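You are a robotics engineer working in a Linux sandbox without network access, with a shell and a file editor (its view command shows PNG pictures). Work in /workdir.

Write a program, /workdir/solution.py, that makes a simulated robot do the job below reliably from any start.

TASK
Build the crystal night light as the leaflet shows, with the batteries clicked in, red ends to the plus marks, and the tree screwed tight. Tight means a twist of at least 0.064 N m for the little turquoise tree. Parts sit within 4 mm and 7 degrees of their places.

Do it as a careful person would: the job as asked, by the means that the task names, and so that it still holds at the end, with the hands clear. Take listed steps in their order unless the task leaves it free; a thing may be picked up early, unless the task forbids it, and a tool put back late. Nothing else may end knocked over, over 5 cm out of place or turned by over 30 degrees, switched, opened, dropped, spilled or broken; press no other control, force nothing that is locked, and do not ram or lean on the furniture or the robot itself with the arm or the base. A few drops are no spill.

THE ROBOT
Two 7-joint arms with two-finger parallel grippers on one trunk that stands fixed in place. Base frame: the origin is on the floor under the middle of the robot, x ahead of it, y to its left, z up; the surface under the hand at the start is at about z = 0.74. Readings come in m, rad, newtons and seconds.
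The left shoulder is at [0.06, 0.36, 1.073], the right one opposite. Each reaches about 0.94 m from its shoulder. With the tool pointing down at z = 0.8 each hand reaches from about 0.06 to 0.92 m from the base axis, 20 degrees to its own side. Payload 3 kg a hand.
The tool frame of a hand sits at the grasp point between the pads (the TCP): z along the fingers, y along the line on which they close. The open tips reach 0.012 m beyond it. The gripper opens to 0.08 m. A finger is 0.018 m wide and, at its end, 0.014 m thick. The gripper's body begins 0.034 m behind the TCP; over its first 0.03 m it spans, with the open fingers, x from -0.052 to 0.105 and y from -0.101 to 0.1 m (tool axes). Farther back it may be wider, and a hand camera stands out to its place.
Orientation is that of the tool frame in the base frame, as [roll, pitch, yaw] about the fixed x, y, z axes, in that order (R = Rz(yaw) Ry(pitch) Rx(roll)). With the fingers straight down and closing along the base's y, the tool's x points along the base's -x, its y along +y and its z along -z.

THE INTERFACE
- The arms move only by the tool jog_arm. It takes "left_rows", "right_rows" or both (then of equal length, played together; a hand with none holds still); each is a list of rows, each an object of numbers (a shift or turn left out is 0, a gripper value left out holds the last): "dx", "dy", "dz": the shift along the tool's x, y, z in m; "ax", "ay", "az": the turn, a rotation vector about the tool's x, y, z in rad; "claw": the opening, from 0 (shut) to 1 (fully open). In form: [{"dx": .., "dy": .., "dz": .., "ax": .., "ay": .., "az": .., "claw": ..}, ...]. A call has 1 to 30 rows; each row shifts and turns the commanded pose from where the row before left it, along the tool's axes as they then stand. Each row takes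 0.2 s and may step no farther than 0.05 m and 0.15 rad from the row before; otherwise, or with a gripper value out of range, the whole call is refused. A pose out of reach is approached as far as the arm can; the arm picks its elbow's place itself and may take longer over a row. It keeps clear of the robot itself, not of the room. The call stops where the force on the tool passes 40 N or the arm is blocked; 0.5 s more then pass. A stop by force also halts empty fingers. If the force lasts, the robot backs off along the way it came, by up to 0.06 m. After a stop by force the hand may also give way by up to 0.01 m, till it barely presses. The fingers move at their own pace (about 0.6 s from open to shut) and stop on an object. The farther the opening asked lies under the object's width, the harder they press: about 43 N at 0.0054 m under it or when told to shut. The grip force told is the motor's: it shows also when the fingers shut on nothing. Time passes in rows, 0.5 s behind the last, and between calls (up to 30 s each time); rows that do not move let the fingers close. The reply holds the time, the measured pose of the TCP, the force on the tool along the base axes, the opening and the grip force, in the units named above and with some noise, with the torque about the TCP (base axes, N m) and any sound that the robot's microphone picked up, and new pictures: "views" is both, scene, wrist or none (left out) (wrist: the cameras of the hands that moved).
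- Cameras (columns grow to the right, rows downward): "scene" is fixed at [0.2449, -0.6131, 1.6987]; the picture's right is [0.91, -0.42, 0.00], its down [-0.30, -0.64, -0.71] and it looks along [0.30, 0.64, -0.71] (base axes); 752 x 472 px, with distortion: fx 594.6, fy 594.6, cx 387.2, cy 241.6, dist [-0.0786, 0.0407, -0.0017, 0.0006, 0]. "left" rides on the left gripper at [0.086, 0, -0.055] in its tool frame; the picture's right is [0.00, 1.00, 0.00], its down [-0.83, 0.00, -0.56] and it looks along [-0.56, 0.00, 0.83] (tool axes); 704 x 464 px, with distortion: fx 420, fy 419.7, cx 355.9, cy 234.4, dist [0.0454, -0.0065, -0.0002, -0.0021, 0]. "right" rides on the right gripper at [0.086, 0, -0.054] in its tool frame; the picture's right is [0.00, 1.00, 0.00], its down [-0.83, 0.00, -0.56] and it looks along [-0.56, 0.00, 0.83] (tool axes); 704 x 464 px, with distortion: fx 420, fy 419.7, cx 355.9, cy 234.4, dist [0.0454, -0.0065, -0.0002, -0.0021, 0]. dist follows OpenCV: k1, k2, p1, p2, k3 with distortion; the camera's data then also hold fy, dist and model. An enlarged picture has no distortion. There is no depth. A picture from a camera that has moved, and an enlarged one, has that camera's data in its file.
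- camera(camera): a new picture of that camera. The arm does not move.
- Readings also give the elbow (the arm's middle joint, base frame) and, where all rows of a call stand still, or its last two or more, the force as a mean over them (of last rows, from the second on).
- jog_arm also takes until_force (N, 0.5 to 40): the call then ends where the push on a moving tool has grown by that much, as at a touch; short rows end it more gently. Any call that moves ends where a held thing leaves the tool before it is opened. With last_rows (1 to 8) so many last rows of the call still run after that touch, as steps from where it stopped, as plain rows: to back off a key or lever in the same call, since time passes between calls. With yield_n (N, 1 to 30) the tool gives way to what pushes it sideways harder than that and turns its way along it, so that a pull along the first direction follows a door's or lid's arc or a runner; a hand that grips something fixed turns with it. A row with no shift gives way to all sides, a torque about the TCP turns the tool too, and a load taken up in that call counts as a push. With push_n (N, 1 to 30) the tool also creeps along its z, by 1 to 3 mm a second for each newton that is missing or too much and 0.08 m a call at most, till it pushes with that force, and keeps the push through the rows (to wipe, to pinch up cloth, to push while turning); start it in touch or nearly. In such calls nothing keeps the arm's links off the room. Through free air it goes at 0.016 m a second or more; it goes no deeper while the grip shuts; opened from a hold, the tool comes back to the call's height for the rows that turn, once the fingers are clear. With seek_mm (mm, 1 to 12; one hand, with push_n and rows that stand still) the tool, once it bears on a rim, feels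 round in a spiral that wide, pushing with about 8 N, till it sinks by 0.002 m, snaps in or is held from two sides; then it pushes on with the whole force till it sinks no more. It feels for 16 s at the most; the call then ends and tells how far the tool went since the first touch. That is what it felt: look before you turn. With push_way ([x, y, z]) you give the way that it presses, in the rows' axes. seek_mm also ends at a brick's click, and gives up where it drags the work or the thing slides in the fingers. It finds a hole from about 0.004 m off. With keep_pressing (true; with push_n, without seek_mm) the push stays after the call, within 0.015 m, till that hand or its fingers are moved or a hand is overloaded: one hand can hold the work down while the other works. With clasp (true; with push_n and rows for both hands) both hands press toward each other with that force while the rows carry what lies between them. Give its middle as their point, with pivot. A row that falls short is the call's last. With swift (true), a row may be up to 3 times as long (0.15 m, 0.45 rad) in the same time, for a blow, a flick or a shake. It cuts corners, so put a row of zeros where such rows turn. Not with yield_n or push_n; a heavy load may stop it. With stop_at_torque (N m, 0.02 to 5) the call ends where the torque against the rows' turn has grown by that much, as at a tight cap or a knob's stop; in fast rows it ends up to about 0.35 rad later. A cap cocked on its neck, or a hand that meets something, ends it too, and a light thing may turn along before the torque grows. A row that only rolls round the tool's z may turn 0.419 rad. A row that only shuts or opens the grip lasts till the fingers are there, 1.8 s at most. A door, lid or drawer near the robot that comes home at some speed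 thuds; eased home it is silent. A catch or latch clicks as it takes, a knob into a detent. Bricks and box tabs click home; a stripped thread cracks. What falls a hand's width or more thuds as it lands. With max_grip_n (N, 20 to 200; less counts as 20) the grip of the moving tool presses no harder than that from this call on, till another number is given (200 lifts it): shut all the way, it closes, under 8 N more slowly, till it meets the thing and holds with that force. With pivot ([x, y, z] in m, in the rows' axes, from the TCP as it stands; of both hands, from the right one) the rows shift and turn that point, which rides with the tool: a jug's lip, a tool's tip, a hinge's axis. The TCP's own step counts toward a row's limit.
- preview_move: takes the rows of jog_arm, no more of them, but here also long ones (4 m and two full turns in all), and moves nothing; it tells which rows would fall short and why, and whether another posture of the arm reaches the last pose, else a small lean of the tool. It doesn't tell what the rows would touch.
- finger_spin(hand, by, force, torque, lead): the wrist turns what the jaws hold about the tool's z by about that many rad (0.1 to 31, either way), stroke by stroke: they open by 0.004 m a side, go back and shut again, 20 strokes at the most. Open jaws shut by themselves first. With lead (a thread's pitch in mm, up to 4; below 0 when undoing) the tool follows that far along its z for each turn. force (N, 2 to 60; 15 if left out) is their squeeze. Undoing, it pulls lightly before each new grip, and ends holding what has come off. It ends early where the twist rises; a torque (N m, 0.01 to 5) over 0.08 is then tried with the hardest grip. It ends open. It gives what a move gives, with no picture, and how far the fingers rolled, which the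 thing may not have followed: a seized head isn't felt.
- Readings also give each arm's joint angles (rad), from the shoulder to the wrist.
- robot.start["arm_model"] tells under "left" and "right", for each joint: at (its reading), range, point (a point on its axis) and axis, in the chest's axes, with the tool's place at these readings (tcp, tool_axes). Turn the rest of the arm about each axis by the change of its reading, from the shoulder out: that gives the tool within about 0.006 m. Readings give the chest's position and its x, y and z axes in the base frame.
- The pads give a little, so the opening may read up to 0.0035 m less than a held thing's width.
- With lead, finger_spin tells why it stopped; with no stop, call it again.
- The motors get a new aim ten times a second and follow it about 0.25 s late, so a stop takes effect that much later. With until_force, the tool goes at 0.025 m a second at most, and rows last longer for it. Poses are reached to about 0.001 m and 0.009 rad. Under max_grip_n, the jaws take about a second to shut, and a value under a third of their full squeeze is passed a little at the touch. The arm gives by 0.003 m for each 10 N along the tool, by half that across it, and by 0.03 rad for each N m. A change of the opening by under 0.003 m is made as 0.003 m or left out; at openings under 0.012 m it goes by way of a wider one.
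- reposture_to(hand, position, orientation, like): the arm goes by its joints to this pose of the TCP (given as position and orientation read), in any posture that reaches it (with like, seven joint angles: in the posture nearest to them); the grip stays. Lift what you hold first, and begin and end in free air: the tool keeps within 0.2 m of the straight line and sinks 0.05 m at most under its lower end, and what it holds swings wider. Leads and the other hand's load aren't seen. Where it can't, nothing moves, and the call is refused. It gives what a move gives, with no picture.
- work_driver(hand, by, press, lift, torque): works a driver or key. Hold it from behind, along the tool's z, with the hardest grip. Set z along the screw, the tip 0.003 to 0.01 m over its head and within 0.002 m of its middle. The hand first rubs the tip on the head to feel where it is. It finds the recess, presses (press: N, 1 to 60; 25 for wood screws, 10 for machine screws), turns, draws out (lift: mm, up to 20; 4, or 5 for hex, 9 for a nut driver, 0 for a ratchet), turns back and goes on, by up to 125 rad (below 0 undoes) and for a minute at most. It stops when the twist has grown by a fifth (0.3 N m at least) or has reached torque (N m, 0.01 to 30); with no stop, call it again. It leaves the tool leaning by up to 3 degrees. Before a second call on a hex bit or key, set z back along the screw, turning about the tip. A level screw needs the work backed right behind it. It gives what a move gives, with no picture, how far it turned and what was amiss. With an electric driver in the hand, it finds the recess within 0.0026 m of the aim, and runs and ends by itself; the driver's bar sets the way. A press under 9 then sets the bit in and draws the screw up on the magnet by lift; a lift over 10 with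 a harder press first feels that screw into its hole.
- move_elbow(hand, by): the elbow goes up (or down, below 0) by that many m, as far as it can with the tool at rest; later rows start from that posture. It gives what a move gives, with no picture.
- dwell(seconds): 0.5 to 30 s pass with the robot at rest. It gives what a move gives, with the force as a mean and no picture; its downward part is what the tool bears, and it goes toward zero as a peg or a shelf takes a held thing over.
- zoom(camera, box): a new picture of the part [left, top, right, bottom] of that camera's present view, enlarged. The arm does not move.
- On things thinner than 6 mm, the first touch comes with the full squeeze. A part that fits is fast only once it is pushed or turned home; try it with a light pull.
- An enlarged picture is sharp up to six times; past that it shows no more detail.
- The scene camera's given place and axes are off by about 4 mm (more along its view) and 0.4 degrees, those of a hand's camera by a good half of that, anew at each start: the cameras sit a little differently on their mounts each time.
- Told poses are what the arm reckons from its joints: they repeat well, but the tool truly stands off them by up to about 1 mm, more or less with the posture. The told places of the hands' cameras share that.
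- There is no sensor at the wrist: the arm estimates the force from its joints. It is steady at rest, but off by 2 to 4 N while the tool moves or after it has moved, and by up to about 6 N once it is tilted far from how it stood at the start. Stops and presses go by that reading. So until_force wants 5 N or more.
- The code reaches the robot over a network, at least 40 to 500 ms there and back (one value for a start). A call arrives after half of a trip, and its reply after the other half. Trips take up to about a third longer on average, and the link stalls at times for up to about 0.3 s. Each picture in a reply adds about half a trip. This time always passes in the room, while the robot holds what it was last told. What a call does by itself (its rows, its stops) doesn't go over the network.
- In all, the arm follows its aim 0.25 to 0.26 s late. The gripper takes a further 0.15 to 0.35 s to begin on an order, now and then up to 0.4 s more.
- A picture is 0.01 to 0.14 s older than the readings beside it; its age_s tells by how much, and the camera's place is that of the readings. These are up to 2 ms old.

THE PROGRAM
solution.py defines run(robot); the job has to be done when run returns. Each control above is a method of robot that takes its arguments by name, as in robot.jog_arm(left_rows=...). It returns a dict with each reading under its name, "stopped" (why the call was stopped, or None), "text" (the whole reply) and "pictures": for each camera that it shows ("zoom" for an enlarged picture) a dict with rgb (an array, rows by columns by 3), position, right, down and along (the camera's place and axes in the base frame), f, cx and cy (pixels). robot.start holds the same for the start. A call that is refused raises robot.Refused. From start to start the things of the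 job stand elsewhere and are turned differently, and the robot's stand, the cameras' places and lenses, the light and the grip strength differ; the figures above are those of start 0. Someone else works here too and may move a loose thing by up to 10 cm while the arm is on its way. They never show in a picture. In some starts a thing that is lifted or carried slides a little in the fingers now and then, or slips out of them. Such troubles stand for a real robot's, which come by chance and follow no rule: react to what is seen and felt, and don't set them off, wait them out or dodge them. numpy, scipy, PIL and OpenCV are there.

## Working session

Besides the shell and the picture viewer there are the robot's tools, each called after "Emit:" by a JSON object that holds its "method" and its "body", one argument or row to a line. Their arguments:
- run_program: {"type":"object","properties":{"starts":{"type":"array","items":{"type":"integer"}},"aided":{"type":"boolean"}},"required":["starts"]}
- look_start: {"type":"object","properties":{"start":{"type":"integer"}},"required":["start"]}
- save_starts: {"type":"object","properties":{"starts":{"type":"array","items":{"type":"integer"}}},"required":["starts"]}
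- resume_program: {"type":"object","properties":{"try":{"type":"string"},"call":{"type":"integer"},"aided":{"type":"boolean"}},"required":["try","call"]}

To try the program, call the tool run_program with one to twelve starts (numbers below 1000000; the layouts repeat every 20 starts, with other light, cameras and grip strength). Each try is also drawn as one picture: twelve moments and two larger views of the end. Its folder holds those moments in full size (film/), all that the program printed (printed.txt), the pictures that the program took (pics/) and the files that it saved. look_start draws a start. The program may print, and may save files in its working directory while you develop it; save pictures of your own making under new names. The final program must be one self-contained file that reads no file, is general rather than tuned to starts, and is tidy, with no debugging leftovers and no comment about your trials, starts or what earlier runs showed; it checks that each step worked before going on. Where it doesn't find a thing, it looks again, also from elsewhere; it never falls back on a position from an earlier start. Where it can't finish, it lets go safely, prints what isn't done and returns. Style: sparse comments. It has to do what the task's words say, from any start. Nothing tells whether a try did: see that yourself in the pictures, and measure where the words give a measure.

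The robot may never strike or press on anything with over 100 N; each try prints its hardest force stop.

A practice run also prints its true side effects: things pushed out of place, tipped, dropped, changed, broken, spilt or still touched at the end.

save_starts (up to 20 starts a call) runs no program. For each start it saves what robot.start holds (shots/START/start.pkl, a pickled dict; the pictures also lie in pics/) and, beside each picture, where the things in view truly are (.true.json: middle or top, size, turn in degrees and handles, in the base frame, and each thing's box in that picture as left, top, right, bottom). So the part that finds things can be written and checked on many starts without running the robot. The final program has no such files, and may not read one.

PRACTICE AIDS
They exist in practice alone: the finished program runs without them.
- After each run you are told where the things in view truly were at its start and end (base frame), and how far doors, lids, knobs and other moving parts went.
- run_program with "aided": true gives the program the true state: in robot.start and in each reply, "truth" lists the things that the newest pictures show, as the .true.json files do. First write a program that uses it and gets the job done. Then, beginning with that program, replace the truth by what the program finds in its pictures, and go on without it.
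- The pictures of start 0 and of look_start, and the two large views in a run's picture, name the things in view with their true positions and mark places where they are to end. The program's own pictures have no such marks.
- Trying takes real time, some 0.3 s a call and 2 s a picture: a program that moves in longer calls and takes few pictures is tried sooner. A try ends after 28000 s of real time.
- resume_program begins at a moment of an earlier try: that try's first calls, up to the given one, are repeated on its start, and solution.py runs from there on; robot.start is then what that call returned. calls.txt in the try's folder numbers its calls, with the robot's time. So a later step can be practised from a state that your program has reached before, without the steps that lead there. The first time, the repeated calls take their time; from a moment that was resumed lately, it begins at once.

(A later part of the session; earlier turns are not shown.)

```bash
cd /workdir; cat src/c_parts.py src/e_scene.py
```

```text
# ---------------------------------------------------------------- the kit (sizes in mm)

# A place for the fingers: the middle, the lines they may close on, the width there, how far below
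# the middle the tips reach, and the cost of choosing it.
Hold = namedtuple('Hold', 'middle lines width reach cost')


@dataclass(eq=False)
class Kind:
    name: str
    shapes: list                    # its outlines in pictures
    solids: list                    # cuboids to keep clear of
    spots: list                     # (colour, points) that tell it apart; the search starts from the first
    pitch: float                    # spacing of that search
    count: int = 1
    rests: tuple = (np.eye(4),)     # how it can lie on a level top
    heights: tuple = (0,)           # how high over the table that top can be
    yaws: tuple = (0, 90)           # the turns that look different
    twins: tuple = (0,)             # turns about its own z that look nearly alike
    marks: tuple = ()               # spots that tell those turns apart
    holds: tuple = ()
    squeeze: float = 40
    is_round: bool = False

    def __post_init__(self):
        corners = np.vstack(self.solids)
        self.middle = (corners.min(0) + corners.max(0)) / 2
        self.skin = np.vstack([skin(solid, 10 * MM) for solid in self.solids])

    def lookalikes(self, T):
        return [T @ turn(Z, twin * DEG) for twin in (self.twins if lean_of(T) < 0.5 else (0,))]


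BAYS = (0, -30, 30)
PINS = ((39, 18), (39, -18), (-39, -18))
SOCKETS = tuple(product((-33, 33), repeat=2))
PLINTH, BOARD_SEAT, BATTERY_SEAT, COVER_TOP, BOSS_TOP, SOCKET_DEPTH = 18, 41.6, 30.9, 49, 61.4, 8
ALL_ROUND = unit(ring(1, 0, n=24)[:12])


def rim(half_x, half_y, z, n=4):
    """Points round a rectangle, beginning at a corner."""
    t = np.linspace(-1, 1, n + 1)
    points = grid(t * half_x, t * half_y, [z])
    return points[(np.abs(grid(t, t, [0])) > 0.99 * MM).any(1)]


def plus_mark(x, y, z):
    arm = np.array([(5.5, 1.25), (1.25, 1.25), (1.25, 5.5)])
    xy = np.vstack([arm @ np.linalg.matrix_power([[0, 1], [-1, 0]], k) for k in range(4)])
    return np.column_stack([xy + (x, y), np.full(12, z)]) * MM


def make_base():
    shapes = [Shape(slab(65.3, 65.3, 0.7, 16.7), 'wood'),
              Shape(np.vstack([slab(48.2, 48.2, 16.7, 19.5), slab(45.5, 45.5, 19.5, 21.7)]), 'blue')]
    solids = [slab(66, 66, 0, PLINTH), slab(48.5, 48.5, 0, 21.6), slab(4, 4, 0, BOARD_SEAT, -39, 18)]
    for y in BAYS:
        shapes += [Shape(plus_mark(37.4, y + 0.9, 21.7), 'red', loop=True),
                   Shape(slab(4.25, 1, 21.7, 21.7, -37.2, y), 'light')]
        for side in (-1, 1):
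            shapes += [Shape(slab(1.45, 5.9, 21.7, 34.7, side * 27.6, y), None, True),
                       Shape(slab(1.45, 5.9, 34.7, 34.8, side * 27.6, y), 'light', True)]
            solids += [slab(3, 10.5, 0, 31, side * 17, y), slab(1.5, 6, 0, 34.7, side * 27.6, y)]
    for x, y in PINS:
        shapes += [Shape(rod(3.95, 21.7, BOARD_SEAT, x, y, 16), 'brass', True),
                   Shape(rod(2, BOARD_SEAT, 48, x, y, 8), None, True)]
        solids += [slab(4, 4, 0, BOARD_SEAT, x, y), slab(2, 2, 0, 48, x, y)]
    shapes.append(Shape(rod(4, 21.7, BOARD_SEAT, -39, 18, 12), None, True))
    spots = [('walnut', rim(59, 59, PLINTH)), ('black', rim(44, 44, 21.7, 2)), ('red', grid([37.4], BAYS, [21.7]))]
    marks = [('red', np.vstack([ring(1.5, 21.7, 37.4, y + 0.9, 4) for y in BAYS]))]
    return Kind('base', shapes, solids, spots, 6, twins=(0, 90, 180, 270), marks=marks)


def make_battery():
    shapes = [Shape(rod(7.16, -25.2, 12.5), 'blue', True), Shape(rod(7.16, 12.5, 23.5), 'red', True),
              Shape(rod(2.7, 23.5, 25.2, n=8), None, True)]
    spots = [('blue', grid([0], [0, -4, 4], (-6, -22, -14, 6))), ('red', grid([0], [0, -4, 4], (17, 21)))]
    holds = [Hold((0, 0, z), [Y], 14.3, reach, abs(z) / 8 + (6 - reach) / 2)
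             for z in (0, -3, 3, -12, 12, -19, 19) for reach in (6, 4, 1.8)]
    holds += [Hold((0, 0, z), [carry(turn(Z, roll * DEG), Y) for roll in (-10, 10)], 14.3, reach, 4 + abs(z) / 8 - reach / 2)
              for z in (0, -3, 3) for reach in (3, 1.8)]
    holds += [Hold((0, y, 0), [Z], 50.4, reach, 1.5 + abs(y) / 5 + (6 - reach) / 3) for y in (0, -5, 5) for reach in (6, 3)]
    return Kind('battery', shapes, [slab(7, 7, -25.2, 25.2)], spots, 3.5, 3, (along((0, 0, 7.16 * MM), X),),
                (0, 6, 12, 18, 24, 30), (0, 360), holds=holds, squeeze=60, is_round=True)


def make_board():
    shapes = [Shape(slab(44.8, 39.7, 0, 1.9), 'green'), Shape(slab(12.7, 8.5, 1.9, 11.8), 'dark', True)]
    shapes += [Shape(ring(5.2, 1.9, x, y), 'gold') for x, y in PINS]
    shapes += [Shape(slab(3.45, 3.45, 1.9, 3.2, x, y), 'gold', True) for x, y in SOCKETS]
    spots = [('green', np.vstack([rim(41.5, 36.5, 2, 2), grid((-20, 20), (-36, 36), [2]), grid([-39], [18], [2])])),
             ('black', slab(7, 4, 12, 12)), ('brass', np.vstack([ring(3.8, 2, x, y, 2) for x, y in PINS]))]
    holds = [Hold((0, 0, 7), [Y], 17, 3.8, 0), Hold((0, 0, 7), [X], 25.4, 3.8, 0.2)]
    marks = [('brass', ring(4.1, 1.9, 39, -18, 10)), ('green', ring(3.5, 1.9, -39, 18, 10))]
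    return Kind('board', shapes, [slab(45, 40, 0, 1.8), slab(12.7, 8.5, 0, 11.8)], spots, 5,
                heights=(0, 16, 35), yaws=(0, 180), twins=(0, 180), marks=marks, holds=holds)


def make_cover():
    shapes = [Shape(slab(53.9, 53.9, 37.1, COVER_TOP), 'white'), Shape(rod(11.9, COVER_TOP, BOSS_TOP), 'brass', True),
              Shape(rod(3, BOSS_TOP, 70.5, n=8), None, True)]
    shapes += [Shape(ring(8.5, COVER_TOP, x, y), 'dark') for x, y in SOCKETS]
    spots = [('brass', ring(7.5, BOSS_TOP, n=6)), ('white', rim(49, 49, COVER_TOP))]
    solids = [slab(54, 54, 0, COVER_TOP - 0.2), slab(10, 10, 0, BOSS_TOP - 0.2), slab(2.5, 2.5, 0, 70.5)]
    return Kind('cover', shapes, solids, spots, 4, heights=(0, PLINTH),
                holds=[Hold((0, 0, 55.5), ALL_ROUND, 23.8, 5.3, 0)], squeeze=70)


def make_crystal():
    shapes = [Shape(np.vstack([rod(8, 0.3, 27, n=6), ring(0.5, 37.2, n=6)]), 'pink', True)]
    spots = [('pink', np.vstack([grid([0], [0], (17, 33)), rod(5, 3, 25, n=4)]))]
    lines = unit(ring(1, 0, n=12)[:6])
    holds = [Hold((0, 0, 19.5), lines[1::2], 13.9, 7, 0), Hold((0, 0, 19.5), lines[::2], 16, 6, 1.5),
             Hold((0, 0, 23), lines[1::2], 13.9, 4, 3), Hold((0, 0, 5), [X], 16, 6, 4), Hold((0, 0, 27), [X], 16, 6, 5)]
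    holds += [Hold((x, 0, 18.7), [Z], 37.4, 6, 4 + abs(x) / 4) for x in (0, -4, 4)]
    lying = shift(z=6.93 * MM) @ turn(X, np.pi / 2)
    return Kind('crystal', shapes, [slab(7.5, 7, 0, 37.5)], spots, 3, 4, (np.eye(4), lying), (0, 17, 63), (0, 360),
                (0, 20, 40), holds=holds)


def make_tree():
    crown = np.vstack([ring(24.5 * np.cos(a), 56.3 + 12 * np.sin(a), n=20) for a in np.linspace(-1.4, 1.4, 7)])
    shapes = [Shape(rod(12.7, 0.4, 11.6), 'brass', True), Shape(crown, 'teal', True),
              Shape(rod(3.5, 12, 46, n=8), None, True)]
    spots = [('teal', np.vstack([ring(0, 56, n=1), ring(17, 56, n=8)])), ('brass', ring(9, 6, n=8))]
    solids = [slab(11.5, 11.5, 0, 12), slab(4, 4, 0, 50), slab(22, 22, 45, 68)]
    lying = shift(z=12.3 * MM) @ turn(Y, 75.3 * DEG)
    upended = shift(z=68.3 * MM) @ turn(Y, np.pi)
    holds = [Hold((0, 0, 56.3), ALL_ROUND, 50, 14, 0), Hold((0, 0, 6), ALL_ROUND, 25.4, 12, 0),
             Hold((-8, 0, 56.3), [Z], 25, 3, 6)]
    return Kind('tree', shapes, solids, spots, 4, 1, (np.eye(4), lying, upended), (0, 17, 67, 82), (0, 360),
                holds=holds, squeeze=28, is_round=True)


def make_case():
    shapes = [Shape(rod(11.6, 150.5, 163.5), 'brass', True)]
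    for a in (-56.6, 56.6):
        for z in (0, 141.2):
            shapes += [Shape(slab(55, 1.6, z, z + 3.3, 0, a), 'copper', True),
                       Shape(slab(1.6, 55, z, z + 3.3, a, 0), 'copper', True)]
        shapes += [Shape(slab(1.65, 1.65, 0, 144.5, a, b), 'copper', True) for b in (-56.7, 56.7)]
    spots = [('brass', ring(6, 163.5, n=6)), ('copper', np.vstack([rim(56.6, 56.6, 143), rim(56.6, 56.6, 72, 1)]))]
    return Kind('case', shapes, [slab(58.3, 58.3, 0, 144.5), slab(11, 11, 0, 164)], spots, 2.5, heights=(0, PLINTH),
                holds=[Hold((0, 0, 157), ALL_ROUND, 23.2, 10, 0)], squeeze=70)


def make_wood(name, half_x, half_y, height, ribs, yaws):
    spots = [('wood', rim(half_x - 4, half_y - 4, height)), ('grey', rim(half_x + 13, half_y + 13, 0, 2))]
    return Kind(name, [Shape(slab(half_x, half_y, 0, height), 'wood')], [slab(half_x, half_y, 0, height + ribs)],
                spots, 6, yaws=yaws)


def make_stand():
    shelves = [slab(26, 97, 14, 23, x) for x in (-78, 0, 78)]
    spots = [('pale', np.vstack([rim(21, 92, 23, 2) + (x * MM, 0, 0) for x in (-78, 0, 78)]))]
    return Kind('stand', [Shape(s, 'brass') for s in shelves], [slab(105, 97, 0, 23), slab(4, 97, 0, 64, 147)],
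                spots, 7, yaws=(0, 1))


def make_leaflet():
    """A folded card. Its frame leans back with the front, from the middle of the lower edge."""
    leaning = turn(Y, 20 * DEG)
    margin = np.vstack([grid([0], (200, 130, 60, -60, -130, -200), [9]), grid([0], (-202, 202), (50, 100))])
    beside = np.vstack([grid([-10], np.linspace(-200, 200, 6), [0]), grid([-3], (-222, 222), [0])])
    return Kind('leaflet', [Shape(grid([0], (-210, 210), (2, 282)), 'light')], [grid((0, 100), (-211, 211), (-5, 284))],
                [('white', margin), ('grey', carry(inv(leaning), beside))], 12, 2, (leaning,), yaws=(-24, 25))


BASE, BATTERY, BOARD, COVER = make_base(), make_battery(), make_board(), make_cover()
CRYSTAL, TREE, CASE = make_crystal(), make_tree(), make_case()
LEAFLET, STAND = make_leaflet(), make_stand()
BLOCK, REST = make_wood('block', 42, 42, 17, 0, (0, 90)), make_wood('rest', 55, 20, 12, 4, (0, 180))
SET_COVER = replace(COVER, heights=(PLINTH,))
LAMP = Kind('lamp', [], [slab(54, 54, 0, PLINTH + COVER_TOP), slab(41, 41, 0, 97)], [], 0)


# ---------------------------------------------------------------- finding things

@dataclass(eq=False)
class Thing:
    kind: Kind
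    T: np.ndarray
    merit: float = 1.0

    @property
    def middle(self):
        return carry(self.T, self.kind.middle)

    def boxes(self, grow=0.0):
        return [Box(solid, self.T, grow) for solid in self.kind.solids]


def screens(things):
    """What can hide one thing from a camera: the others, unless they are clear."""
    return [box for thing in things if thing.kind not in (CASE, REST, STAND) for box in thing.boxes()]


def likeness(views, spots, poses, others=(), trust=0):
    """For each pose, the share of the spots in sight that have their colour."""
    poses = np.array(poses)
    hits, seen = np.zeros((2, len(poses)))
    for colour, places in spots:
        points = np.einsum('nij,kj->nki', poses[:, :3, :3], places) + poses[:, None, :3, 3]
        for view in views:
            pixels = view.project(points)
            shown = view.frames(pixels) & pick_pixels(view.clear, pixels)
            for box in others:
                shown &= ~box.hides(points, view.T[:3, 3])
            seen += shown.sum(1)
            hits += (shown & pick_pixels(view.colour(colour), pixels)).sum(1)
    unseen = 0.15 * max(sum(len(places) for _, places in spots), 1)
    return (hits + trust * unseen) / (seen + unseen)


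def guesses(views, kind, rest, table, allowed, others):
    """Poses that put the kind's first spot on a pixel of its colour, and which of them rest on another thing."""
    colour, spots = kind.spots[0]
    offsets = carry(rest, np.vstack([points for _, points in kind.spots])) - carry(rest, spots[0])
    step = np.clip(kind.pitch * MM / np.linalg.norm(offsets[:, :2], axis=1).max() / DEG, 2.5, 20)
    turns = [turn(Z, yaw * DEG) @ rest for yaw in np.arange(*kind.yaws, step)]
    poses, raised = [], []
    for height in kind.heights:
        z = table + height * MM + carry(rest, spots[0])[2]
        places = []
        for view in views:
            points = view.on_plane(np.argwhere(view.colour(colour) & view.clear)[:, ::-1], z)
            points = points[allowed(kind, points, (height - kind.heights[0]) * MM)]
            places.append(points[view.sees(points, others)])
        cells, counts = np.unique(np.round(np.vstack(places)[:, :2] / (kind.pitch * MM)), axis=0, return_counts=True)
        cells = cells[counts >= 0.3 * np.percentile(np.r_[counts, 1], 90)]
        for turned in turns:
            batch = np.tile(turned, (len(cells), 1, 1))
            batch[:, :3, 3] = np.column_stack([cells * kind.pitch * MM, np.full(len(cells), z)]) - turned[:3, :3] @ spots[0]
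            poses.append(batch)
            raised.append(np.full(len(cells), height > kind.heights[0]))
    return np.concatenate(poses), np.concatenate(raised)


def merit(views, kind, T, others, trust=0):
    return likeness(views, kind.spots, [T], others, trust)[0] * agreement(views, kind.shapes, T, 1.5 * MM, others, trust)


def refine(views, kind, T, raised, others, finest=(2, 1.5)):
    reach, raised = max(kind.pitch, 4), raised and (kind is not TREE or 0.5 < lean_of(T) < 2.5)
    play = leeway(reach, 5, 6, 8) if raised else leeway(reach, 0, 0, 8)
    T = fit(views, kind.shapes, T, pose(carry(T, kind.middle)), play, (reach, reach / 2, *finest), others)
    return along(T[:3, 3], T[:3, 2]) if kind.is_round else T


def best_twin(views, kind, T, raised, others, finest=(2, 1.5)):
    """The pose refined, and turned the way round that the views bear out."""
    poses = [refine(views, kind, twin, raised, others, finest) for twin in kind.lookalikes(T)]
    if len(poses) == 1:
        return poses[0]
    shares = [agreement(views, kind.shapes, T, finest[-1] * MM, others) for T in poses]
    shares[0] += 0.1 * bool(kind.marks)
    if kind.marks: log('twins', kind.name, np.array(shares), likeness(views, kind.marks, poses, others))
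    return poses[np.argmax(shares + likeness(views, kind.marks, poses, others))]


def wrong_way_round(view, thing, others=()):
    shares = likeness([view], thing.kind.marks, thing.kind.lookalikes(thing.T), others)
    if thing.kind.marks: log('marks', thing.kind.name, shares)
    return shares.max() > shares[0] + 0.25


def locate(views, kind, table, allowed, others):
    """Whatever looks like this kind, best first."""
    found = []
    size = np.ptp(kind.skin, axis=0).min()
    for rest in kind.rests:
        poses, raised = guesses(views, kind, rest, table, allowed, others)
        scores = likeness(views, kind.spots, poses) - 0.04 * raised
        middles = poses[:, :3, :3] @ kind.middle + poses[:, :3, 3]
        for _ in range(2 * kind.count + 1):
            if scores.max(initial=0) < 0.4:
                break
            best = np.argmax(scores)
            scores[np.linalg.norm(middles - middles[best], axis=1) < max(size, 25 * MM)] = 0
            T = best_twin(views, kind, poses[best], raised[best], others)
            found.append(Thing(kind, T, merit(views, kind, T, others) - 0.04 * raised[best]))
    return sorted((thing for thing in found if allowed(kind, thing.middle[None])[0]), key=lambda thing: -thing.merit)


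def find_border(views, table, lines):
    """Of these parallel lines on the table's level, the first along which the colour changes."""
    lines = lines + table * Z
    steps = []
    for view in views:
        pixels = view.project(lines)
        colours = np.where((view.frames(pixels) & pick_pixels(view.clear, pixels))[..., None],
                           pick_pixels(view.rgb, pixels), np.nan)
        steps.append(np.abs(colours[4:] - colours[:-4]).max(-1))
    rows = [row[np.isfinite(row)] for row in np.hstack(steps)]
    strength = np.array([np.percentile(row, 33) if len(row) > 12 else 0 for row in rows])
    if strength.max() < 6:
        return None
    first = np.argmax(strength > max(5, 0.4 * strength.max()))
    return lines[2 + first + np.argmax(strength[first:first + 5]), 0]


class Scene:
    """The table and what is on it."""

    def __init__(self):
        self.table = 0.74
        self.front, self.left = 0.2, 0.5
        self.fixed = []
        self.loose = []
        self.carrier = None
        self.fitted = []

    @property
    def things(self):
        return self.fixed + self.loose + ([self.carrier] if self.carrier else []) + self.fitted

    def of(self, kind):
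        return [thing for thing in self.loose if thing.kind is kind]

    def lamp(self):
        """The room that the cover and the crystals will take up."""
        base = next(thing for thing in [self.carrier] + self.fitted if thing.kind is BASE)
        return Thing(LAMP, base.T)

    def screens(self, without=None):
        return screens([thing for thing in self.things if thing is not without])

    def obstacles(self, without=None):
        wall = Box(grid((-500, 1500), (10, 300), (0, 2000)), shift(y=self.left))
        return [wall] + [box for thing in self.things if thing is not without for box in thing.boxes()]

    def clearance(self, points, room, boxes):
        """For each set of points, the least spare room from the table and the boxes."""
        spare = (points[..., 2] - self.table - room).min(-1)
        by_axis = np.ascontiguousarray(points.swapaxes(1, 2))
        low, high = by_axis.min(2), by_axis.max(2)
        for box in boxes:
            gaps = np.maximum(box.corners.min(0) - high, low - box.corners.max(0)).max(1)
            near = np.flatnonzero(gaps - np.max(room) < np.minimum(spare, 0.03))
            spare[near] = np.minimum(spare[near], (box.gap(points[near]) - room).min(-1))
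        return spare

    def allowed(self, kind, points, height=0):
        """Whether these points are over the kind's part of the table, with something to rest on at that height."""
        x, y = points[:, 0] - self.front, self.left - points[:, 1]
        inside = (x > -0.01) & (x < 0.6) & (y > -0.01) & (y < (1.1 if kind in (LEAFLET, STAND) else 0.82))
        if height:
            below = points * (1, 1, 0) + (self.table + height) * Z
            tops = [box for thing in self.things for box in thing.boxes()
                    if thing.kind not in (LEAFLET, CASE) and box.corners[:, 2].max() > self.table + height - 7 * MM]
            inside &= np.any([box.gap(below) < 15 * MM for box in tops], 0)
        return inside

    def propped(self, thing):
        """Whether the thing may rest on another one."""
        points = carry(thing.T, thing.kind.skin)
        return any(box.gap(points * (1, 1, 0) + (self.table + MM) * Z).min() < MM
                   for other in self.things if other is not thing and other.kind not in (LEAFLET, BATTERY, CRYSTAL, TREE)
                   and other.kind is not thing.kind for box in other.boxes())

    def find_borders(self, views):
        front = find_border(views, self.table, grid(range(520, 100, -1), range(-100, 450, 10), [0]).reshape(420, -1, 3))
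        left = find_border(views, self.table,
                           grid(range(300, 800, 10), range(400, 800), [0]).reshape(50, -1, 3).swapaxes(0, 1))
        if front is None or left is None:
            raise Trouble("the table's edges are not seen")
        self.front, self.left = front[0], left[1]

    def search(self, views, kind, count, least=0.25):
        """Up to so many things of this kind that take no other thing's place."""
        found = []
        for thing in locate(views, kind, self.table, self.allowed, self.screens()) if count else []:
            core = thing.middle + 0.6 * (carry(thing.T, kind.skin) - thing.middle)
            rivals = [other for other in self.things + found if other.kind is kind]
            if thing.merit > least and len(found) < count and \
                    not any(box.gap(core).min() < 0 for other in rivals for box in other.boxes()):
                found.append(thing)
        return found

    def move_carrier(self, T):
        change = T @ inv(self.carrier.T)
        for thing in [self.carrier] + self.fitted:
            thing.T = rigid(change @ thing.T)

    def gone(self, views, thing):
        """Whether the views show that the thing is no longer in its place."""
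        others = self.screens(thing)
        T = refine(views, thing.kind, thing.T, False, others)
        DBG.setdefault('gone', []).append(f'{thing.kind.name[:3]} {merit(views, thing.kind, T, others, trust=1):.2f}/{apart(T, thing.T) / MM:.0f}')
        return apart(T, thing.T) > 6 * MM or merit(views, thing.kind, T, others, trust=1) < 0.22

    def missing(self, kind, load):
        return kind.count - sum(thing.kind.name == kind.name for thing in self.things + [load] if thing)

    def update(self, views, load=None):
        """Finds the loose things anew. What is not seen again stays an obstacle, without merit."""
        earlier, self.loose = self.loose, []
        for kind, least in ((LEAFLET, 0.3), (STAND, 0.45)):
            self.fixed += self.search(views, kind, self.missing(kind, load), least)
        if self.carrier:
            kind, others = self.carrier.kind, self.screens(self.carrier)
            T = refine(views, kind, self.carrier.T, False, others)
            if merit(views, kind, T, others) < 0.35:
                rivals = locate(views, kind, self.table, self.allowed, screens(self.fixed))
                T = rivals[0].T if rivals and rivals[0].merit > merit(views, kind, T, others) else T
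            self.move_carrier(T)
        else:
            self.carrier = next(iter(self.search(views, BASE, 1, 0.2)), None)
        self.fitted = [thing for thing in self.fitted if thing.kind is not CRYSTAL or not self.gone(views, thing)]
        for kind in (BLOCK, REST, COVER, CASE, BOARD, TREE, BATTERY, CRYSTAL):
            missing = self.missing(kind, load)
            found = self.search(views, kind, missing)
            lost = [Thing(kind, thing.T, 0) for thing in earlier if thing.kind is kind
                    and all(apart(thing.T, other.T) > 12 * MM for other in found)]
            self.loose += (found + lost)[:missing]
```

```bash
cd /workdir; cat lg.sh; cat sub.py; cat mk.py; cat mkfinal.py; python sm.py 031_start46 | cut -c1-220 | head -80
```

```text
#!/bin/bash
# lg.sh run [from to]: log without call lines unless range given
for x in $(ls -d /workdir/runs/$1*/log.txt); do echo "## $x"
if [ -z "$2" ]; then grep -v '^\.\.\.' $x | grep -v '^$' | grep -vE '^  [0-9]+ t=' | cut -c1-200
else awk -v a=$2 -v b=$3 '/^  [0-9]+ t=/{n=$1} n>=a&&n<=b' $x | grep -v '^\.\.\.' | grep -v '^$' | grep -vE 'jog 1 views|^     ' | sed 's/(the readings.*measured one//; s/stops so far.*//; s/the force on the tool passed its limit at/LIMIT/' | cut -c1-${W:-240}; fi; done
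def sub(f,a,b,n=1):
    f='/workdir/src/'+{'a':'a_geom','b':'b_vision','c':'c_parts','d':'d_arm','e':'e_scene','f':'f_plan','g':'g_build','w':'w_debug'}[f]+'.py'
    s=open(f).read(); assert a in s,(f,a); open(f,'w').write(s.replace(a,b,n))
"""mk.py tail.py [run call]: builds solution.py (dev), optionally with the state before the call after `call` of that run."""
import sys, glob, pickle
s = ''.join(open(f).read() for f in sorted(glob.glob('/workdir/src/[a-w]_*.py')))
if len(sys.argv) > 2:
    d = glob.glob(f'/workdir/runs/{sys.argv[2]}*/ck.pkl'); assert len(d) == 1, d
    s = s.replace('RESUME = None', 'RESUME = ' + repr((int(sys.argv[3]), pickle.load(open(d[0], 'rb'))[int(sys.argv[3])])))
s += open(sys.argv[1]).read()
compile(s, 'solution.py', 'exec'); open('/workdir/solution.py', 'w').write(s)
"""mkfinal.py [out]: the clean program."""
import sys, glob, re
s = ''.join(open(f).read() for f in sorted(glob.glob('/workdir/src/[a-v]_*.py')))
s = ''.join(l for l in s.splitlines(True) if not re.match(r'\s*(log\(|report\(|DBG|if .*: log\()', l))
s += '''

def run(robot):
    builder = Builder(robot)
    try:
        builder.build()
    finally:
        builder.wind_up()
'''
assert not re.search(r'\blog\(|DBG|report\(|change\(', s)
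compile(s, 'solution.py', 'exec'); open(sys.argv[1] if sys.argv[1:] else '/workdir/solution.py', 'w').write(s)
## 031_start46
[27] calibration [-0.56 -1.57 -5.41 -2.28 -2.35 -0.46 0.08 0.95 0. 0. 0. 4.37] [0.57 0.93 0.66 0.92]
29 battery c1.8 l0 w14 load0.81/3.2/0 h4.5 <snap> h-1.1 S0.86/1.2
58 battery c3.0 l0 w14 <snap> h1.1 h1.1 S0.79/1.3
[104] calibration [ 0.47 -0.61 1.36 0.81 0.3 -1.17 0.66 -0.86 0. 0. 0. -1.32] [0.83 0.92 0.87 0.76]
104 battery_R c13.3 l20 w14
132 battery c3.9 l0 w14 insp0.59 load0.82/5.5/26 h1.4 h-2.1 top3.1 !!40N@165 top2.8 !!40N@169 top6.0 top-0.4 S0.37/3.4
Setback: the battery is not in its place
192 battery c7.1 l14 w14
196 battery c5.0 l14 w14
199 battery c5.2 l22 w14 h3.2 <snap> h-1.3 S0.9/1.2
226 board c3.8 l20 w17 insp0.59 h-0.9 h-1.2 S0.94/0.2
255 cover c1.1 l0 w24 car0.54 h-0.4 h-0.9 S0.99/1.3
283 crystal c0.9 l0 w14
287 crystal c0.9 l0 w14 h-0.8 h-0.8 S0.87/1.2
313 crystal c1.6 l0 w14 h-0.1 h-0.1 S0.87/0.8
344 crystal c3.1 l20 w14 h-0.3 h-0.4 S0.85/0.6
370 crystal c2.8 l0 w16
374 crystal c2.8 l0 w16 load0.81/0.5/3 h11.8 seek h12.0
Setback: the crystal lies badly in the fingers
Setback: there is no place for the crystal
Setback: there is no place for the crystal
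Setback: there is no place for the crystal
Setback: there is no place for the crystal
Setback: there is no place for the crystal
Setback: there is no place for the crystal
Setback: there is no place for the crystal
Setback: there is no place for the crystal
Setback: there is no place for the crystal
Setback: there is no place for the crystal
Setback: there is no place for the crystal
Setback: there is no place for the crystal
Setback: there is no place for the crystal
Setback: there is no place for the crystal E252/68@500 E115/56@504
[506] END due crystal
```

```bash
cd /workdir; W=260 ./lg.sh 031_start46 158 176
```

```text
## /workdir/runs/031_start46/log.txt
  158 t=301.8 jog L2  p=[501.1 174.8 781.1] F=[-1.3  1.   1.7] w=18.4 g=0    
  159 t=303.5 jog L5  p=[499.  180.9 790.7] F=[ 0.  -1.1  0.8] w=18.4 g=0    
  160 t=305.0 jog L4  p=[498.2 189.1 839.4] F=[1.6 0.5 0. ] w=18.4 g=0  ELBOW=51 room=128 q=0.61,0.23,-0.26,2.49,1.31,0.50,-1.89  
  161 t=306.8 jog L3 max_g=40 p=[498.2 189.  839.3] F=[1.5 0.5 0.1] w=0.0 g=19    
  162 t=308.1 jog L3  p=[500.  176.3 807.9] F=[0.8 1.4 1.9] w=0.0 g=19    
  163 t=311.6 jog L12 until=7 p=[500.9 176.1 796. ] F=[-0.5  0.7  1.7] w=0.0 g=19   row 12: touch 
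  164 t=314.7 jog L12 push_=22 p=[502.1 176.6 795.7] F=[-1.1  2.8 22.2] w=0.0 g=19    
[164] top 3.109913486235276
  165 t=315.7 jog L6  p=[502.  177.1 795.7] F=[-0.8  2.1  7. ] w=1.4 g=0   row 2: LIMIT 40 N  
  166 t=316.6 jog L1  p=[500.9 176.1 807.6] F=[ 0.8 -0.3 -0.2] w=0.0 g=0    
  167 t=319.8 jog L12 until=7 p=[501.2 176.4 796.1] F=[0.1 0.6 1.3] w=0.0 g=0   row 12: touch 
  168 t=322.9 jog L12 push_=30 p=[501.9 176.6 795.4] F=[-3.6  2.  29.7] w=0.2 g=0    
[168] top 2.784978567565713
  169 t=323.9 jog L6  p=[502.1 177.6 795.7] F=[0.1 0.7 2.3] w=0.0 g=0   row 2: LIMIT 40 N  
  170 t=324.8 jog L1  p=[504.5 169.1 807.4] F=[0.4 1.6 1.3] w=0.0 g=0    
  171 t=327.7 jog L12 until=7 p=[505.2 169.3 799.2] F=[1.8 1.  1.5] w=0.0 g=0   row 11: touch 
  172 t=330.8 jog L12 push_=30 p=[505.9 169.6 798.6] F=[-0.9  2.  31. ] w=0.0 g=0    
[172] top 5.9885592270113
  173 t=332.8 jog L6  p=[504.3 168.9 806.6] F=[ 0.5  0.5 -1. ] w=0.0 g=0    
  174 t=333.9 jog L2  p=[497.  182.9 808. ] F=[ 1.8 -1.6  0.8] w=0.0 g=0    
  175 t=337.3 jog L12 until=7 p=[497.3 183.5 792.8] F=[-0.8  0.3  3. ] w=0.0 g=0   row 12: touch 
  176 t=340.5 jog L12 push_=30 p=[498.7 184.5 792. ] F=[-0.6  3.  27.7] w=1.3 g=3    
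[176] top -0.4314666642625822
```

```bash
cd /workdir; W=260 ./lg.sh 031_start46 128 158; grep -n -A3 '^  16[59] t=' runs/031_start46/log.txt | cut -c1-700; grep -E '^ *(164|165|166)\b' runs/031_start46/calls.txt | cut -c1-600
```

```text
## /workdir/runs/031_start46/log.txt
  128 t=242.4 jog R1 views=wrist p=[357.6 252.3 817. ] F=[ 1.6  0.1 -0.4] w=25.1 g=0    
[128] inspect battery False [0.93] [ 1.08  0.58  0.    0.   -0.    0.16]
  129 t=244.5 rep R0  p=[ 615.9 -178.  1010.9] F=[ 1.5  0.4 -0.6] w=25.1 g=0  q=0.29,0.12,0.08,2.12,-0.41,0.80,-1.13 way=0.75  
  130 t=247.2 rep R0  p=[ 446.3 -505.1 1121.4] F=[ 2.2 -1.3  0. ] w=25.1 g=0  q=-0.34,-0.45,-0.02,2.40,-0.01,1.19,-0.35 way=0.77  
  131 t=249.0 rep L0  p=[ 460.6  195.9 1150.5] F=[0.2 0.9 1.7] w=18.2 g=0  q=0.29,-0.09,0.02,1.93,0.15,1.77,0.31 way=0.47  
  132 t=249.9 jog L1 views=wrist p=[ 460.7  196.  1150.4] F=[ 0.4 -0.5  1.8] w=18.2 g=0    
[132] glance False
[132] == take battery 3.9 [388.08 270.58 747.16] lean 0 0.0143 0.0303
  133 t=255.4 rep L0  p=[ 464.3  152.5 1033.3] F=[ 1.4 -0.4  0.7] w=18.2 g=0 dq=0.29 q=0.33,-0.01,0.02,2.16,0.30,1.40,-0.49 way=0.80  
  134 t=257.4 rep L0  p=[445.8 145.9 927.6] F=[ 0.4 -1.5  2.1] w=18.2 g=0  q=0.81,0.06,-0.42,2.39,0.45,1.02,-1.28 way=0.79  
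  135 t=259.4 rep L0  p=[417.3 186.7 846.8] F=[0.2 0.4 1.4] w=18.2 g=0  q=1.16,0.12,-0.74,2.62,0.59,0.64,-2.08 way=0.79  
  136 t=261.3 rep L0  p=[388.5 270.6 813.3] F=[ 2.2  0.5 -0.1] w=18.2 g=0  q=1.48,0.17,-1.04,2.86,0.66,0.24,-2.82 way=0.74  
  137 t=262.7 jog L2  p=[388.5 270.5 813.2] F=[ 2.3  0.6 -0.1] w=30.2 g=0    
  138 t=263.6 jog L1 views=wrist p=[388.6 270.5 813.2] F=[2.3 0.5 0. ] w=30.2 g=0    
[138] inspect battery False [0.59] [ 0.2  -0.76  0.    0.   -0.   -0.22]
  139 t=265.7 jog L6  p=[387.8 270.2 780.2] F=[0.7 0.8 0.7] w=30.2 g=0  ELBOW=54 room=155 q=1.16,0.31,-0.65,2.78,1.05,0.22,-3.12  
  140 t=266.7 jog L1 views=wrist p=[387.6 270.  780.4] F=[0.5 0.8 0.8] w=30.2 g=0    
[140] inspect battery False [0.7] [-0.03  0.03  0.    0.   -0.   -0.14]
  141 t=268.4 jog L4 until=9 p=[388.6 269.2 769.3] F=[ 1.9 -0.6  3.1] w=30.2 g=0    
  142 t=270.6 jog L7 until=9 p=[388.4 270.  753.9] F=[-0.4  0.8  1.6] w=30.2 g=0    
  143 t=272.3 jog L3 max_g=60 p=[388.3 270.  753.9] F=[-0.4  0.8  1.6] w=13.4 g=27    
  144 t=273.8 jog L4  p=[388.4 270.1 768.2] F=[ 1.5 -0.9 -0.1] w=13.4 g=27    
  145 t=274.9 jog L2  p=[388.4 270.  792.9] F=[ 1.3 -0.7 -0.3] w=13.4 g=27  ELBOW=39 room=147 q=1.22,0.25,-0.73,2.82,0.89,0.22,-3.00  
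  146 t=275.9 jog L1 views=wrist p=[388.5 270.1 792.8] F=[ 1.2 -0.6 -0.2] w=13.4 g=27    
[146] load battery 0.82 [ 1.9   0.06  5.16 -0.03 25.9   0.1 ] (0.006, np.float64(0.4537856055185257))
  147 t=278.7 rep L0  p=[437.9 228.2 853. ] F=[-0.4 -1.  -0.4] w=13.4 g=26  q=0.98,0.04,-0.61,2.73,0.67,0.37,-2.09 way=0.91  
  148 t=280.5 rep L0  p=[498.5 177.6 821.4] F=[ 0.3 -1.1  2. ] w=13.4 g=27  q=0.65,0.30,-0.27,2.46,1.34,0.50,-1.89 way=0.67  
  149 t=281.4 jog L1 views=wrist p=[498.2 177.6 821.2] F=[ 0.2 -1.4  2.1] w=13.4 g=27    
[149] load battery 0.76 [ 0.38  0.   -0.17 -0.01  0.74 -0.05] 
[149] carrier 0.89 [ 0.79 -1.7   0.    0.    0.   -0.03]
[149] marks base [0.87 0.   0.   0.  ]
  150 t=283.0 jog L3  p=[499.  175.7 802.7] F=[-0.3  1.   0.5] w=13.4 g=27    
  151 t=283.9 jog L1 views=wrist p=[498.9 175.6 802.7] F=[-0.1  0.9  0.6] w=13.4 g=27    
[151] load battery 0.77 [ 0.7  -0.03 -0.41  0.02  0.1   0.12] 
[151] carrier 0.9 [-0.18  0.13  0.    0.    0.   -0.07]
[151] marks base [0.65 0.   0.   0.  ]
  152 t=285.4 jog L3 until=7 p=[499.1 174.7 799.9] F=[0.  1.7 0.7] w=13.4 g=27    
  153 t=286.9 jog L3 until=7 p=[499.4 175.3 796.9] F=[-0.3  1.4  0.2] w=13.4 g=27    
  154 t=290.3 jog L12 until=7 p=[499.7 174.8 784.3] F=[ 0.7 -0.6  1.5] w=13.4 g=28   row 12: touch 
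[154] height [ 0.41 -0.08  1.4 ]
  155 t=293.5 jog L12 push_=14 p=[500.5 174.1 781.2] F=[ 1.9 -2.9 11.8] w=13.4 g=26    
  156 t=296.6 jog L12 push_=20 p=[500.5 174.2 780.9] F=[-1.1 -0.5 18.6] w=13.4 g=27    
  157 t=299.7 jog L12 push_=26 p=[500.4 174.2 780.8] F=[-2.9 -2.3 26.3] w=13.4 g=27    
[157] height [ 1.11 -0.68 -2.1 ]
  158 t=301.8 jog L2  p=[501.1 174.8 781.1] F=[-1.3  1.   1.7] w=18.4 g=0    
238:  165 t=315.7 jog L6  p=[502.  177.1 795.7] F=[-0.8  2.1  7. ] w=1.4 g=0   row 2: the force on the tool passed its limit at 40 N (the readings are from after the stop); the commanded pose is now the measured one stops so far: 1, the hardest at 40 N
239-  166 t=316.6 jog L1  p=[500.9 176.1 807.6] F=[ 0.8 -0.3 -0.2] w=0.0 g=0    stops so far: 1, the hardest at 40 N
240-  167 t=319.8 jog L12 until=7 p=[501.2 176.4 796.1] F=[0.1 0.6 1.3] w=0.0 g=0   row 12: touch stops so far: 1, the hardest at 40 N
241-  168 t=322.9 jog L12 push_=30 p=[501.9 176.6 795.4] F=[-3.6  2.  29.7] w=0.2 g=0    stops so far: 1, the hardest at 40 N
--
243:  169 t=323.9 jog L6  p=[502.1 177.6 795.7] F=[0.1 0.7 2.3] w=0.0 g=0   row 2: the force on the tool passed its limit at 40 N (the readings are from after the stop); the commanded pose is now the measured one stops so far: 2, the hardest at 40 N
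244-  170 t=324.8 jog L1  p=[504.5 169.1 807.4] F=[0.4 1.6 1.3] w=0.0 g=0    stops so far: 2, the hardest at 40 N
245-  171 t=327.7 jog L12 until=7 p=[505.2 169.3 799.2] F=[1.8 1.  1.5] w=0.0 g=0   row 11: touch stops so far: 2, the hardest at 40 N
246-  172 t=330.8 jog L12 push_=30 p=[505.9 169.6 798.6] F=[-0.9  2.  31. ] w=0.0 g=0    stops so far: 2, the hardest at 40 N
164 314.7 s jog_arm
165 315.7 s jog_arm
166 316.6 s jog_arm
```

```bash
cd /workdir; for f in runs/*/log.txt runs/*/printed.txt; do n=$(grep -c '\] top ' $f); if [ $n -gt 0 ]; then echo $f $n; grep -A1 '\] top ' $f | cut -c1-150; fi; done 2>/dev/null | head -70; cat tmp/t14.py
```

```text
runs/015_start20/log.txt 3
[51] top 0.014426949889188852
  52 t=103 jog 4  p=[592.8 221.8 791.2] F=[-0.3 -0.3  0.5] w=0.0 g=18   
--
[83] top 0.09377223057175142
  84 t=158 jog 4  p=[594.7 191.8 792.3] F=[ 0.9 -0.6  0.3] w=0.0 g=18   
--
[140] top -0.4898034872534338
  141 t=251 jog 4  p=[591.2 252.2 792.4] F=[-0.6 -0.9  0.1] w=0.0 g=18   
runs/015_start21/log.txt 3
[55] top 0.5332315800894971
  56 t=110 jog 4  p=[427.  199.4 805.1] F=[ 1.   0.6 -1.7] w=0.0 g=0   stops so far: 1, the hardest at 44 N
--
[88] top 0.4991982560324465
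  89 t=172 jog 4  p=[457.3 198.6 792.6] F=[-0.4 -0.4 -1.7] w=0.0 g=30   stops so far: 1, the hardest at 44 N
--
[121] top 0.17632009846705488
  122 t=235 jog 4  p=[396.5 198.3 795.7] F=[-0.8 -0.9 -2.2] w=0.0 g=31   stops so far: 1, the hardest at 44 N
runs/015_start23/log.txt 3
[53] top -0.4339868393897195
  54 t=128 jog 4  p=[378.7 167.  796.4] F=[-0.1  2.5 -2.7] w=0.0 g=25   
--
[88] top -0.0741336443637909
  89 t=201 jog 4  p=[372.9 136.  796.9] F=[-0.9  1.2 -0.7] w=0.0 g=25   
--
[123] top 0.34658902588686097
  124 t=270 jog 4  p=[383.3 198.1 790.8] F=[1.7 2.2 0.9] w=10.0 g=1  row 2: the force on the tool passed its limit at 51 N (the readings are from afte
runs/015_start24/log.txt 2
[75] top -0.6689376267034973
  76 t=148 jog 4  p=[386.5 170.1 796.5] F=[ 2.   1.  -0.4] w=0.0 g=19   
--
[107] top -0.2048762687928935
  108 t=204 jog 4  p=[416.1 161.7 796.2] F=[2.  0.4 0. ] w=0.0 g=18   
runs/023_start26/log.txt 1
[137] top -0.9173538374500303
  138 t=238.2 jog 5  p=[443.7 149.2 805.4] F=[ 1.1  0.9 -1.1] w=0.0 g=30    
runs/023_start37/log.txt 1
[119] top -0.5434172438481581
  120 t=211.3 jog 5  p=[394.  277.6 805.8] F=[-1.  -2.6 -0.9] w=0.0 g=28    
runs/025_start37/log.txt 1
[125] top -0.5620207465658749
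  126 t=229.4 jog L6  p=[395.3 276.2 804.9] F=[-3.  -1.5  0.8] w=0.0 g=28    
runs/031_start46/log.txt 4
[164] top 3.109913486235276
  165 t=315.7 jog L6  p=[502.  177.1 795.7] F=[-0.8  2.1  7. ] w=1.4 g=0   row 2: the force on the tool passed its limit at 40 N (the readings are fro
--
[168] top 2.784978567565713
  169 t=323.9 jog L6  p=[502.1 177.6 795.7] F=[0.1 0.7 2.3] w=0.0 g=0   row 2: the force on the tool passed its limit at 40 N (the readings are from a
--
[172] top 5.9885592270113
  173 t=332.8 jog L6  p=[504.3 168.9 806.6] F=[ 0.5  0.5 -1. ] w=0.0 g=0    stops so far: 2, the hardest at 40 N
--
[176] top -0.4314666642625822
  177 t=342.4 jog L6  p=[497.  183.8 800.8] F=[ 1.1  0.1 -0.2] w=0.0 g=0    stops so far: 2, the hardest at 40 N
runs/010_start12/printed.txt 4
[48] top [0.56 0.08 1.34]
  49 t=100 jog 12 push_=30 p=[504.3 209.9 790.3] F=[-6.9  3.3 31.7] w=0.0 g=19   
[49] top [0.76 0.08 0.84]
  50 t=102 jog 4  p=[503.6 210.3 829.2] F=[0.  0.3 0.6] w=0.0 g=19   
--
[80] top [ 0.35 -0.42  4.55]
  81 t=154 jog 12 push_=30 p=[501.4 179.7 792.2] F=[-9.8  4.2 29.4] w=0.0 g=18   
[81] top [ 0.55 -0.22  3.55]
  82 t=156 jog 4  p=[500.2 179.9 828.8] F=[1.  0.3 0.4] w=0.0 g=18   
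runs/011_start12/printed.txt 6
[49] top [ 0.15 -0.15  0.74]
  50 t=106 jog 12 push_=30 p=[503.2 208.8 790.3] F=[-9.   3.6 29.5] w=0.0 g=16   
[50] top [ 0.45 -0.25  0.04]
  51 t=108 jog 4  p=[502.9 209.4 829.8] F=[ 0.  -0.5  0.6] w=0.0 g=17   
--
"""all hypotheses for load measurements whose first one is weak"""
from ck import *
import builtins
A=g['_agreement']; N=0
play = np.array([3 * MM, 0.5 * MM, 1.5 * MM, 0.5 * DEG, 4 * DEG, 1.5 * DEG])
for run in sys.argv[1:]:
  for d in sorted(glob.glob(f'/workdir/runs/{run}*/')):
    name=d.split('/')[-2]; txt=open(d+'log.txt').read()
    if ' jog R' in txt and name[:3]=='025': continue
    for m in re.finditer(r'^\[(\d+)\] load (\w+) ([\d.]+) \[(.*?)\](.*)',txt,re.M):
        c=int(m[1]); N+=1
        if not m[5].strip() and np.abs(np.array(m[4].split(),float)).max()<2.5: continue
        if ' jog R' in [l for l in txt.split('\n') if l.startswith(f'  {c} t=')][0]: continue
        b=state(name,c-1); v=view(name,c,b); tool=v.tool; load=b.load; res=[]
        wanted=len(visible_outline(v,load.kind.shapes,tool@load.T,())[0])
        for sag, swing in product((0, 6 * MM, 12 * MM), np.array((0, -12, 12, -26, 26)) * DEG):
            T = fit([v], load.kind.shapes, raised(tool @ turn(Y, swing) @ load.T, -sag), tool, play, (6, 3, 1.5, 0.8, 0.6))
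            res.append((A([v], load.kind.shapes, T, MM, wanted=wanted), step_of(inv(tool)@T@inv(load.T))/leeway(1,1,1,1)))
        k=np.argmax([r[0] for r in res]); f=lambda r: f'{r[0]:.2f}({r[1][0]:.0f},{r[1][2]:.0f},{r[1][4]:.0f})'
        if res[k][0]>res[0][0]+0.05 or np.abs(res[0][1]).max()>4: builtins.print(name[2:].replace('_start','/'),c,m[2][:3],wanted,f(res[0]),f(res[k]),end=' | ')
builtins.print(N)
```

```bash
cd /workdir; cat src/w_debug.py | cut -c1-200; cat tmp/x_all.py; ls tmp/x_*
```

```text
import pickle, time, re, base64, traceback
np.set_printoptions(precision=1, suppress=True, linewidth=200)
DBG = dict(calls=0, truth={}, n=0, b=None, pics=0)
KINDS = dict(BASE=BASE, BATTERY=BATTERY, BOARD=BOARD, COVER=COVER, CRYSTAL=CRYSTAL, TREE=TREE, CASE=CASE, LEAFLET=LEAFLET, STAND=STAND, BLOCK=BLOCK, REST=REST, SET_COVER=SET_COVER)
KEY = {v: k for k, v in KINDS.items()}
LOG = None
_print = print
def print(*a):
    _print(*a, file=LOG)
    if LOG and a and str(a[0]).startswith('Setback'): _print(DBG['calls'], *a)
def log(*a): print(f"[{DBG['calls']}]", *[np.array2string(x, precision=2) if isinstance(x, np.ndarray) else x for x in a])
def change(thing, T): return step_of(inv(pose(thing.middle)) @ T @ inv(thing.T) @ pose(thing.middle)) / leeway(1, 1, 1, 1)
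def OFFSET(kind): return np.eye(4)
NAMES = {'base': 'weighted lamp base', 'battery': 'blue battery', 'board': 'green lamp board', 'cover': 'lamp cover', 'crystal': 'rose quartz crystal', 'tree': 'little turquoise tree', 'case': 'clear 
class Spy:
    def __init__(self, robot): self.r = robot; self.start = robot.start; self.Refused = robot.Refused
    def __getattr__(self, name):
        def call(**k):
            if DBG['b'] is not None: CK[DBG['calls']] = dump(DBG['b'])
            DBG['calls'] += 1
            try: r = getattr(self.r, name)(**k)
            except self.r.Refused as e:
                log(name, 'REFUSED', str(e)[:300]); raise
            if r.get('truth'): DBG['truth'] = r['truth']
            if 'left_position' in r:
                H = k.get('hand') or ('right' if 'right_rows' in k else 'left'); A = (DBG['b'].main if H == 'left' else DBG['b'].helper).arm
                r_ = r; r = {**r, **{a.replace(H, 'left'): v for a, v in r.items() if a.startswith(H)}}; k = {a.replace('right', 'left'): v for a, v in k.items()}
                lines = [l for l in r['text'].split('\n') if l.strip() and not re.match(r'(time_s|left_|right_|chest|truth|picture|stopped|left joint|right joint)', l.strip())]
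                opts = ' '.join(f'{a[:5]}={v}' for a, v in k.items() if a not in ('left_rows', 'position', 'orientation', 'like', 'hand', 'push_way'))
                b = DBG['b']; qn = np.array(r['left_joint angles'])
                wall = (b.scene.left + 0.01 - (A.chain.balls(qn[None])[0, :, 1] + A.chain.ball_radii).max()) / MM
                extra = (f'WALL={wall:.0f} ' if wall < 15 else '') + (f"q={','.join(f'{x:.2f}' for x in qn)} way={np.abs(qn - A.q).max():.2f}" if name[:3] == 'rep' else '')
                e = np.linalg.norm(np.diff(A.chain.balls(np.array([qn, A.q]))[:, 2:4].mean(1), axis=0)) / MM
                if name[:3] != 'rep' and e > 35: extra += f'ELBOW={e:.0f} room={wall:.0f} q=' + ','.join(f'{x:.2f}' for x in qn)
                dq = np.abs(np.array(r['left_joint angles']) - k['like']).max() if 'like' in k else 0
                st = re.sub(r'the force on the tool changed.*', 'touch', (r['stopped'] or '').replace('stopped in ', '').replace(' (left hand)', ''))
                print(f"  {DBG['calls']} t={r['time_s']:.1f} {name[:3]} {H[0].upper()}{len(k.get('left_rows', []))} {opts} p={np.array(r['left_position'])/MM} F={np.array(r['left_ft_force'])} w={r['le
                r = r_
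            return r
        return call
CK = {}
def dump(b):
    f = lambda t: t and (KEY[t.kind], t.T.tolist(), float(t.merit))
    s = b.scene
    return dict(mount=b.main.arm.mount.tolist(), grey=b.main.arm.grey.tolist(), right=(b.helper.arm.mount.tolist(), b.helper.arm.grey.tolist(), b.helper.arm.calibrated, b.planner is b.helper), front=f
def restore(b, d):
    b.main.arm.calibrated = d['carrier'] is not None
    f = lambda t: t and Thing(KINDS[t[0]], rigid(np.array(t[1])), t[2])
    s = b.scene
    b.arm.mount, b.arm.grey, s.front, s.left = np.array(d['mount']), np.array(d['grey']), d['front'], d['left']
    s.fixed, s.loose, s.fitted = ([f(t) for t in d[k]] for k in ('fixed', 'loose', 'fitted'))
    if 'right' in d:
        a = b.helper.arm; a.mount, a.grey, a.calibrated = np.array(d['right'][0]), np.array(d['right'][1]), d['right'][2]
        if d['right'][3]: b.planner, b.arm = b.helper, a
    s.carrier, b.load, b.load_width = f(d['carrier']), f(d['load']), d['load_width']
def report(b, kinds=None):
    for t in b.scene.things:
        if kinds and t.kind.name not in kinds: continue
        tr = [x for x in DBG['truth'] or [] if x['name'] == NAMES.get(t.kind.name)]
        e = ''
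        if tr:
            x = min(tr, key=lambda x: np.linalg.norm(t.middle - x['centre']))
            if np.linalg.norm(t.middle - x['centre']) < 0.02: e = f"err {(t.middle - x['centre'])/MM} yaw {x['yaw']} tilt {x['tilt']}"
        print(f"     {t.kind.name} m={t.merit:.2f} {t.middle/MM} yaw {yaw_of(t.T)/DEG:.1f} lean {lean_of(t.T)/DEG:.1f}", e)
_agreement = agreement
def agreement(views, model, T, tolerance, others=(), trust=0, wanted=0):
    a = _agreement(views, model, T, tolerance, others, trust, wanted)
    if len(views) <= 2:
        v = views[-1]
        if not hasattr(v, 'name'):
            v.name = f"ov_{DBG['calls']:03d}_{DBG['n']}.jpg"; DBG['n'] += 1; v.marks = {}
        if a >= v.marks.get(id(model), (0,))[0]:
            e = find_edges(v, model, T, 2 * tolerance, others)
            v.marks[id(model)] = (a, v.project(carry(T, e.points)), e.found & (np.abs(misfit(v, e, T)) < tolerance))
        im = np.clip(v.rgb, 0, 255).astype(np.uint8)[..., ::-1].copy()
        for _, ps, ok in v.marks.values():
            for p, f in zip(ps, ok): cv2.circle(im, tuple(int(c) for c in p * 8), 8, (0, 255, 0) if f else (0, 0, 255), -1, cv2.LINE_AA, 3)
        cv2.imwrite(v.name, im)
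    return a
RESUME = None
def begin(robot):
    global LOG
    LOG = open('log.txt', 'w', buffering=1)
    b = Builder(Spy(robot))
    if RESUME: DBG['calls'] = RESUME[0]; restore(b, RESUME[1])
    DBG['b'] = b
    return b
def finish(b):
    CK[DBG['calls']] = dump(b); pickle.dump(CK, open('ck.pkl', 'wb')); LOG.close()

def run(robot):
    b = begin(robot)
    try:
        b.build()
        b.wind_up()
        log('END due', b.due() and b.due().name); report(b, [k.name for k in STEPS] + ['base'])
    except Exception:
        print(traceback.format_exc()); _print(traceback.format_exc()[-500:])
    finish(b)
tmp/x_all.py
tmp/x_fine.py
tmp/x_probe.py
tmp/x_spin.py
tmp/x_sweep.py
tmp/x_t.py
```

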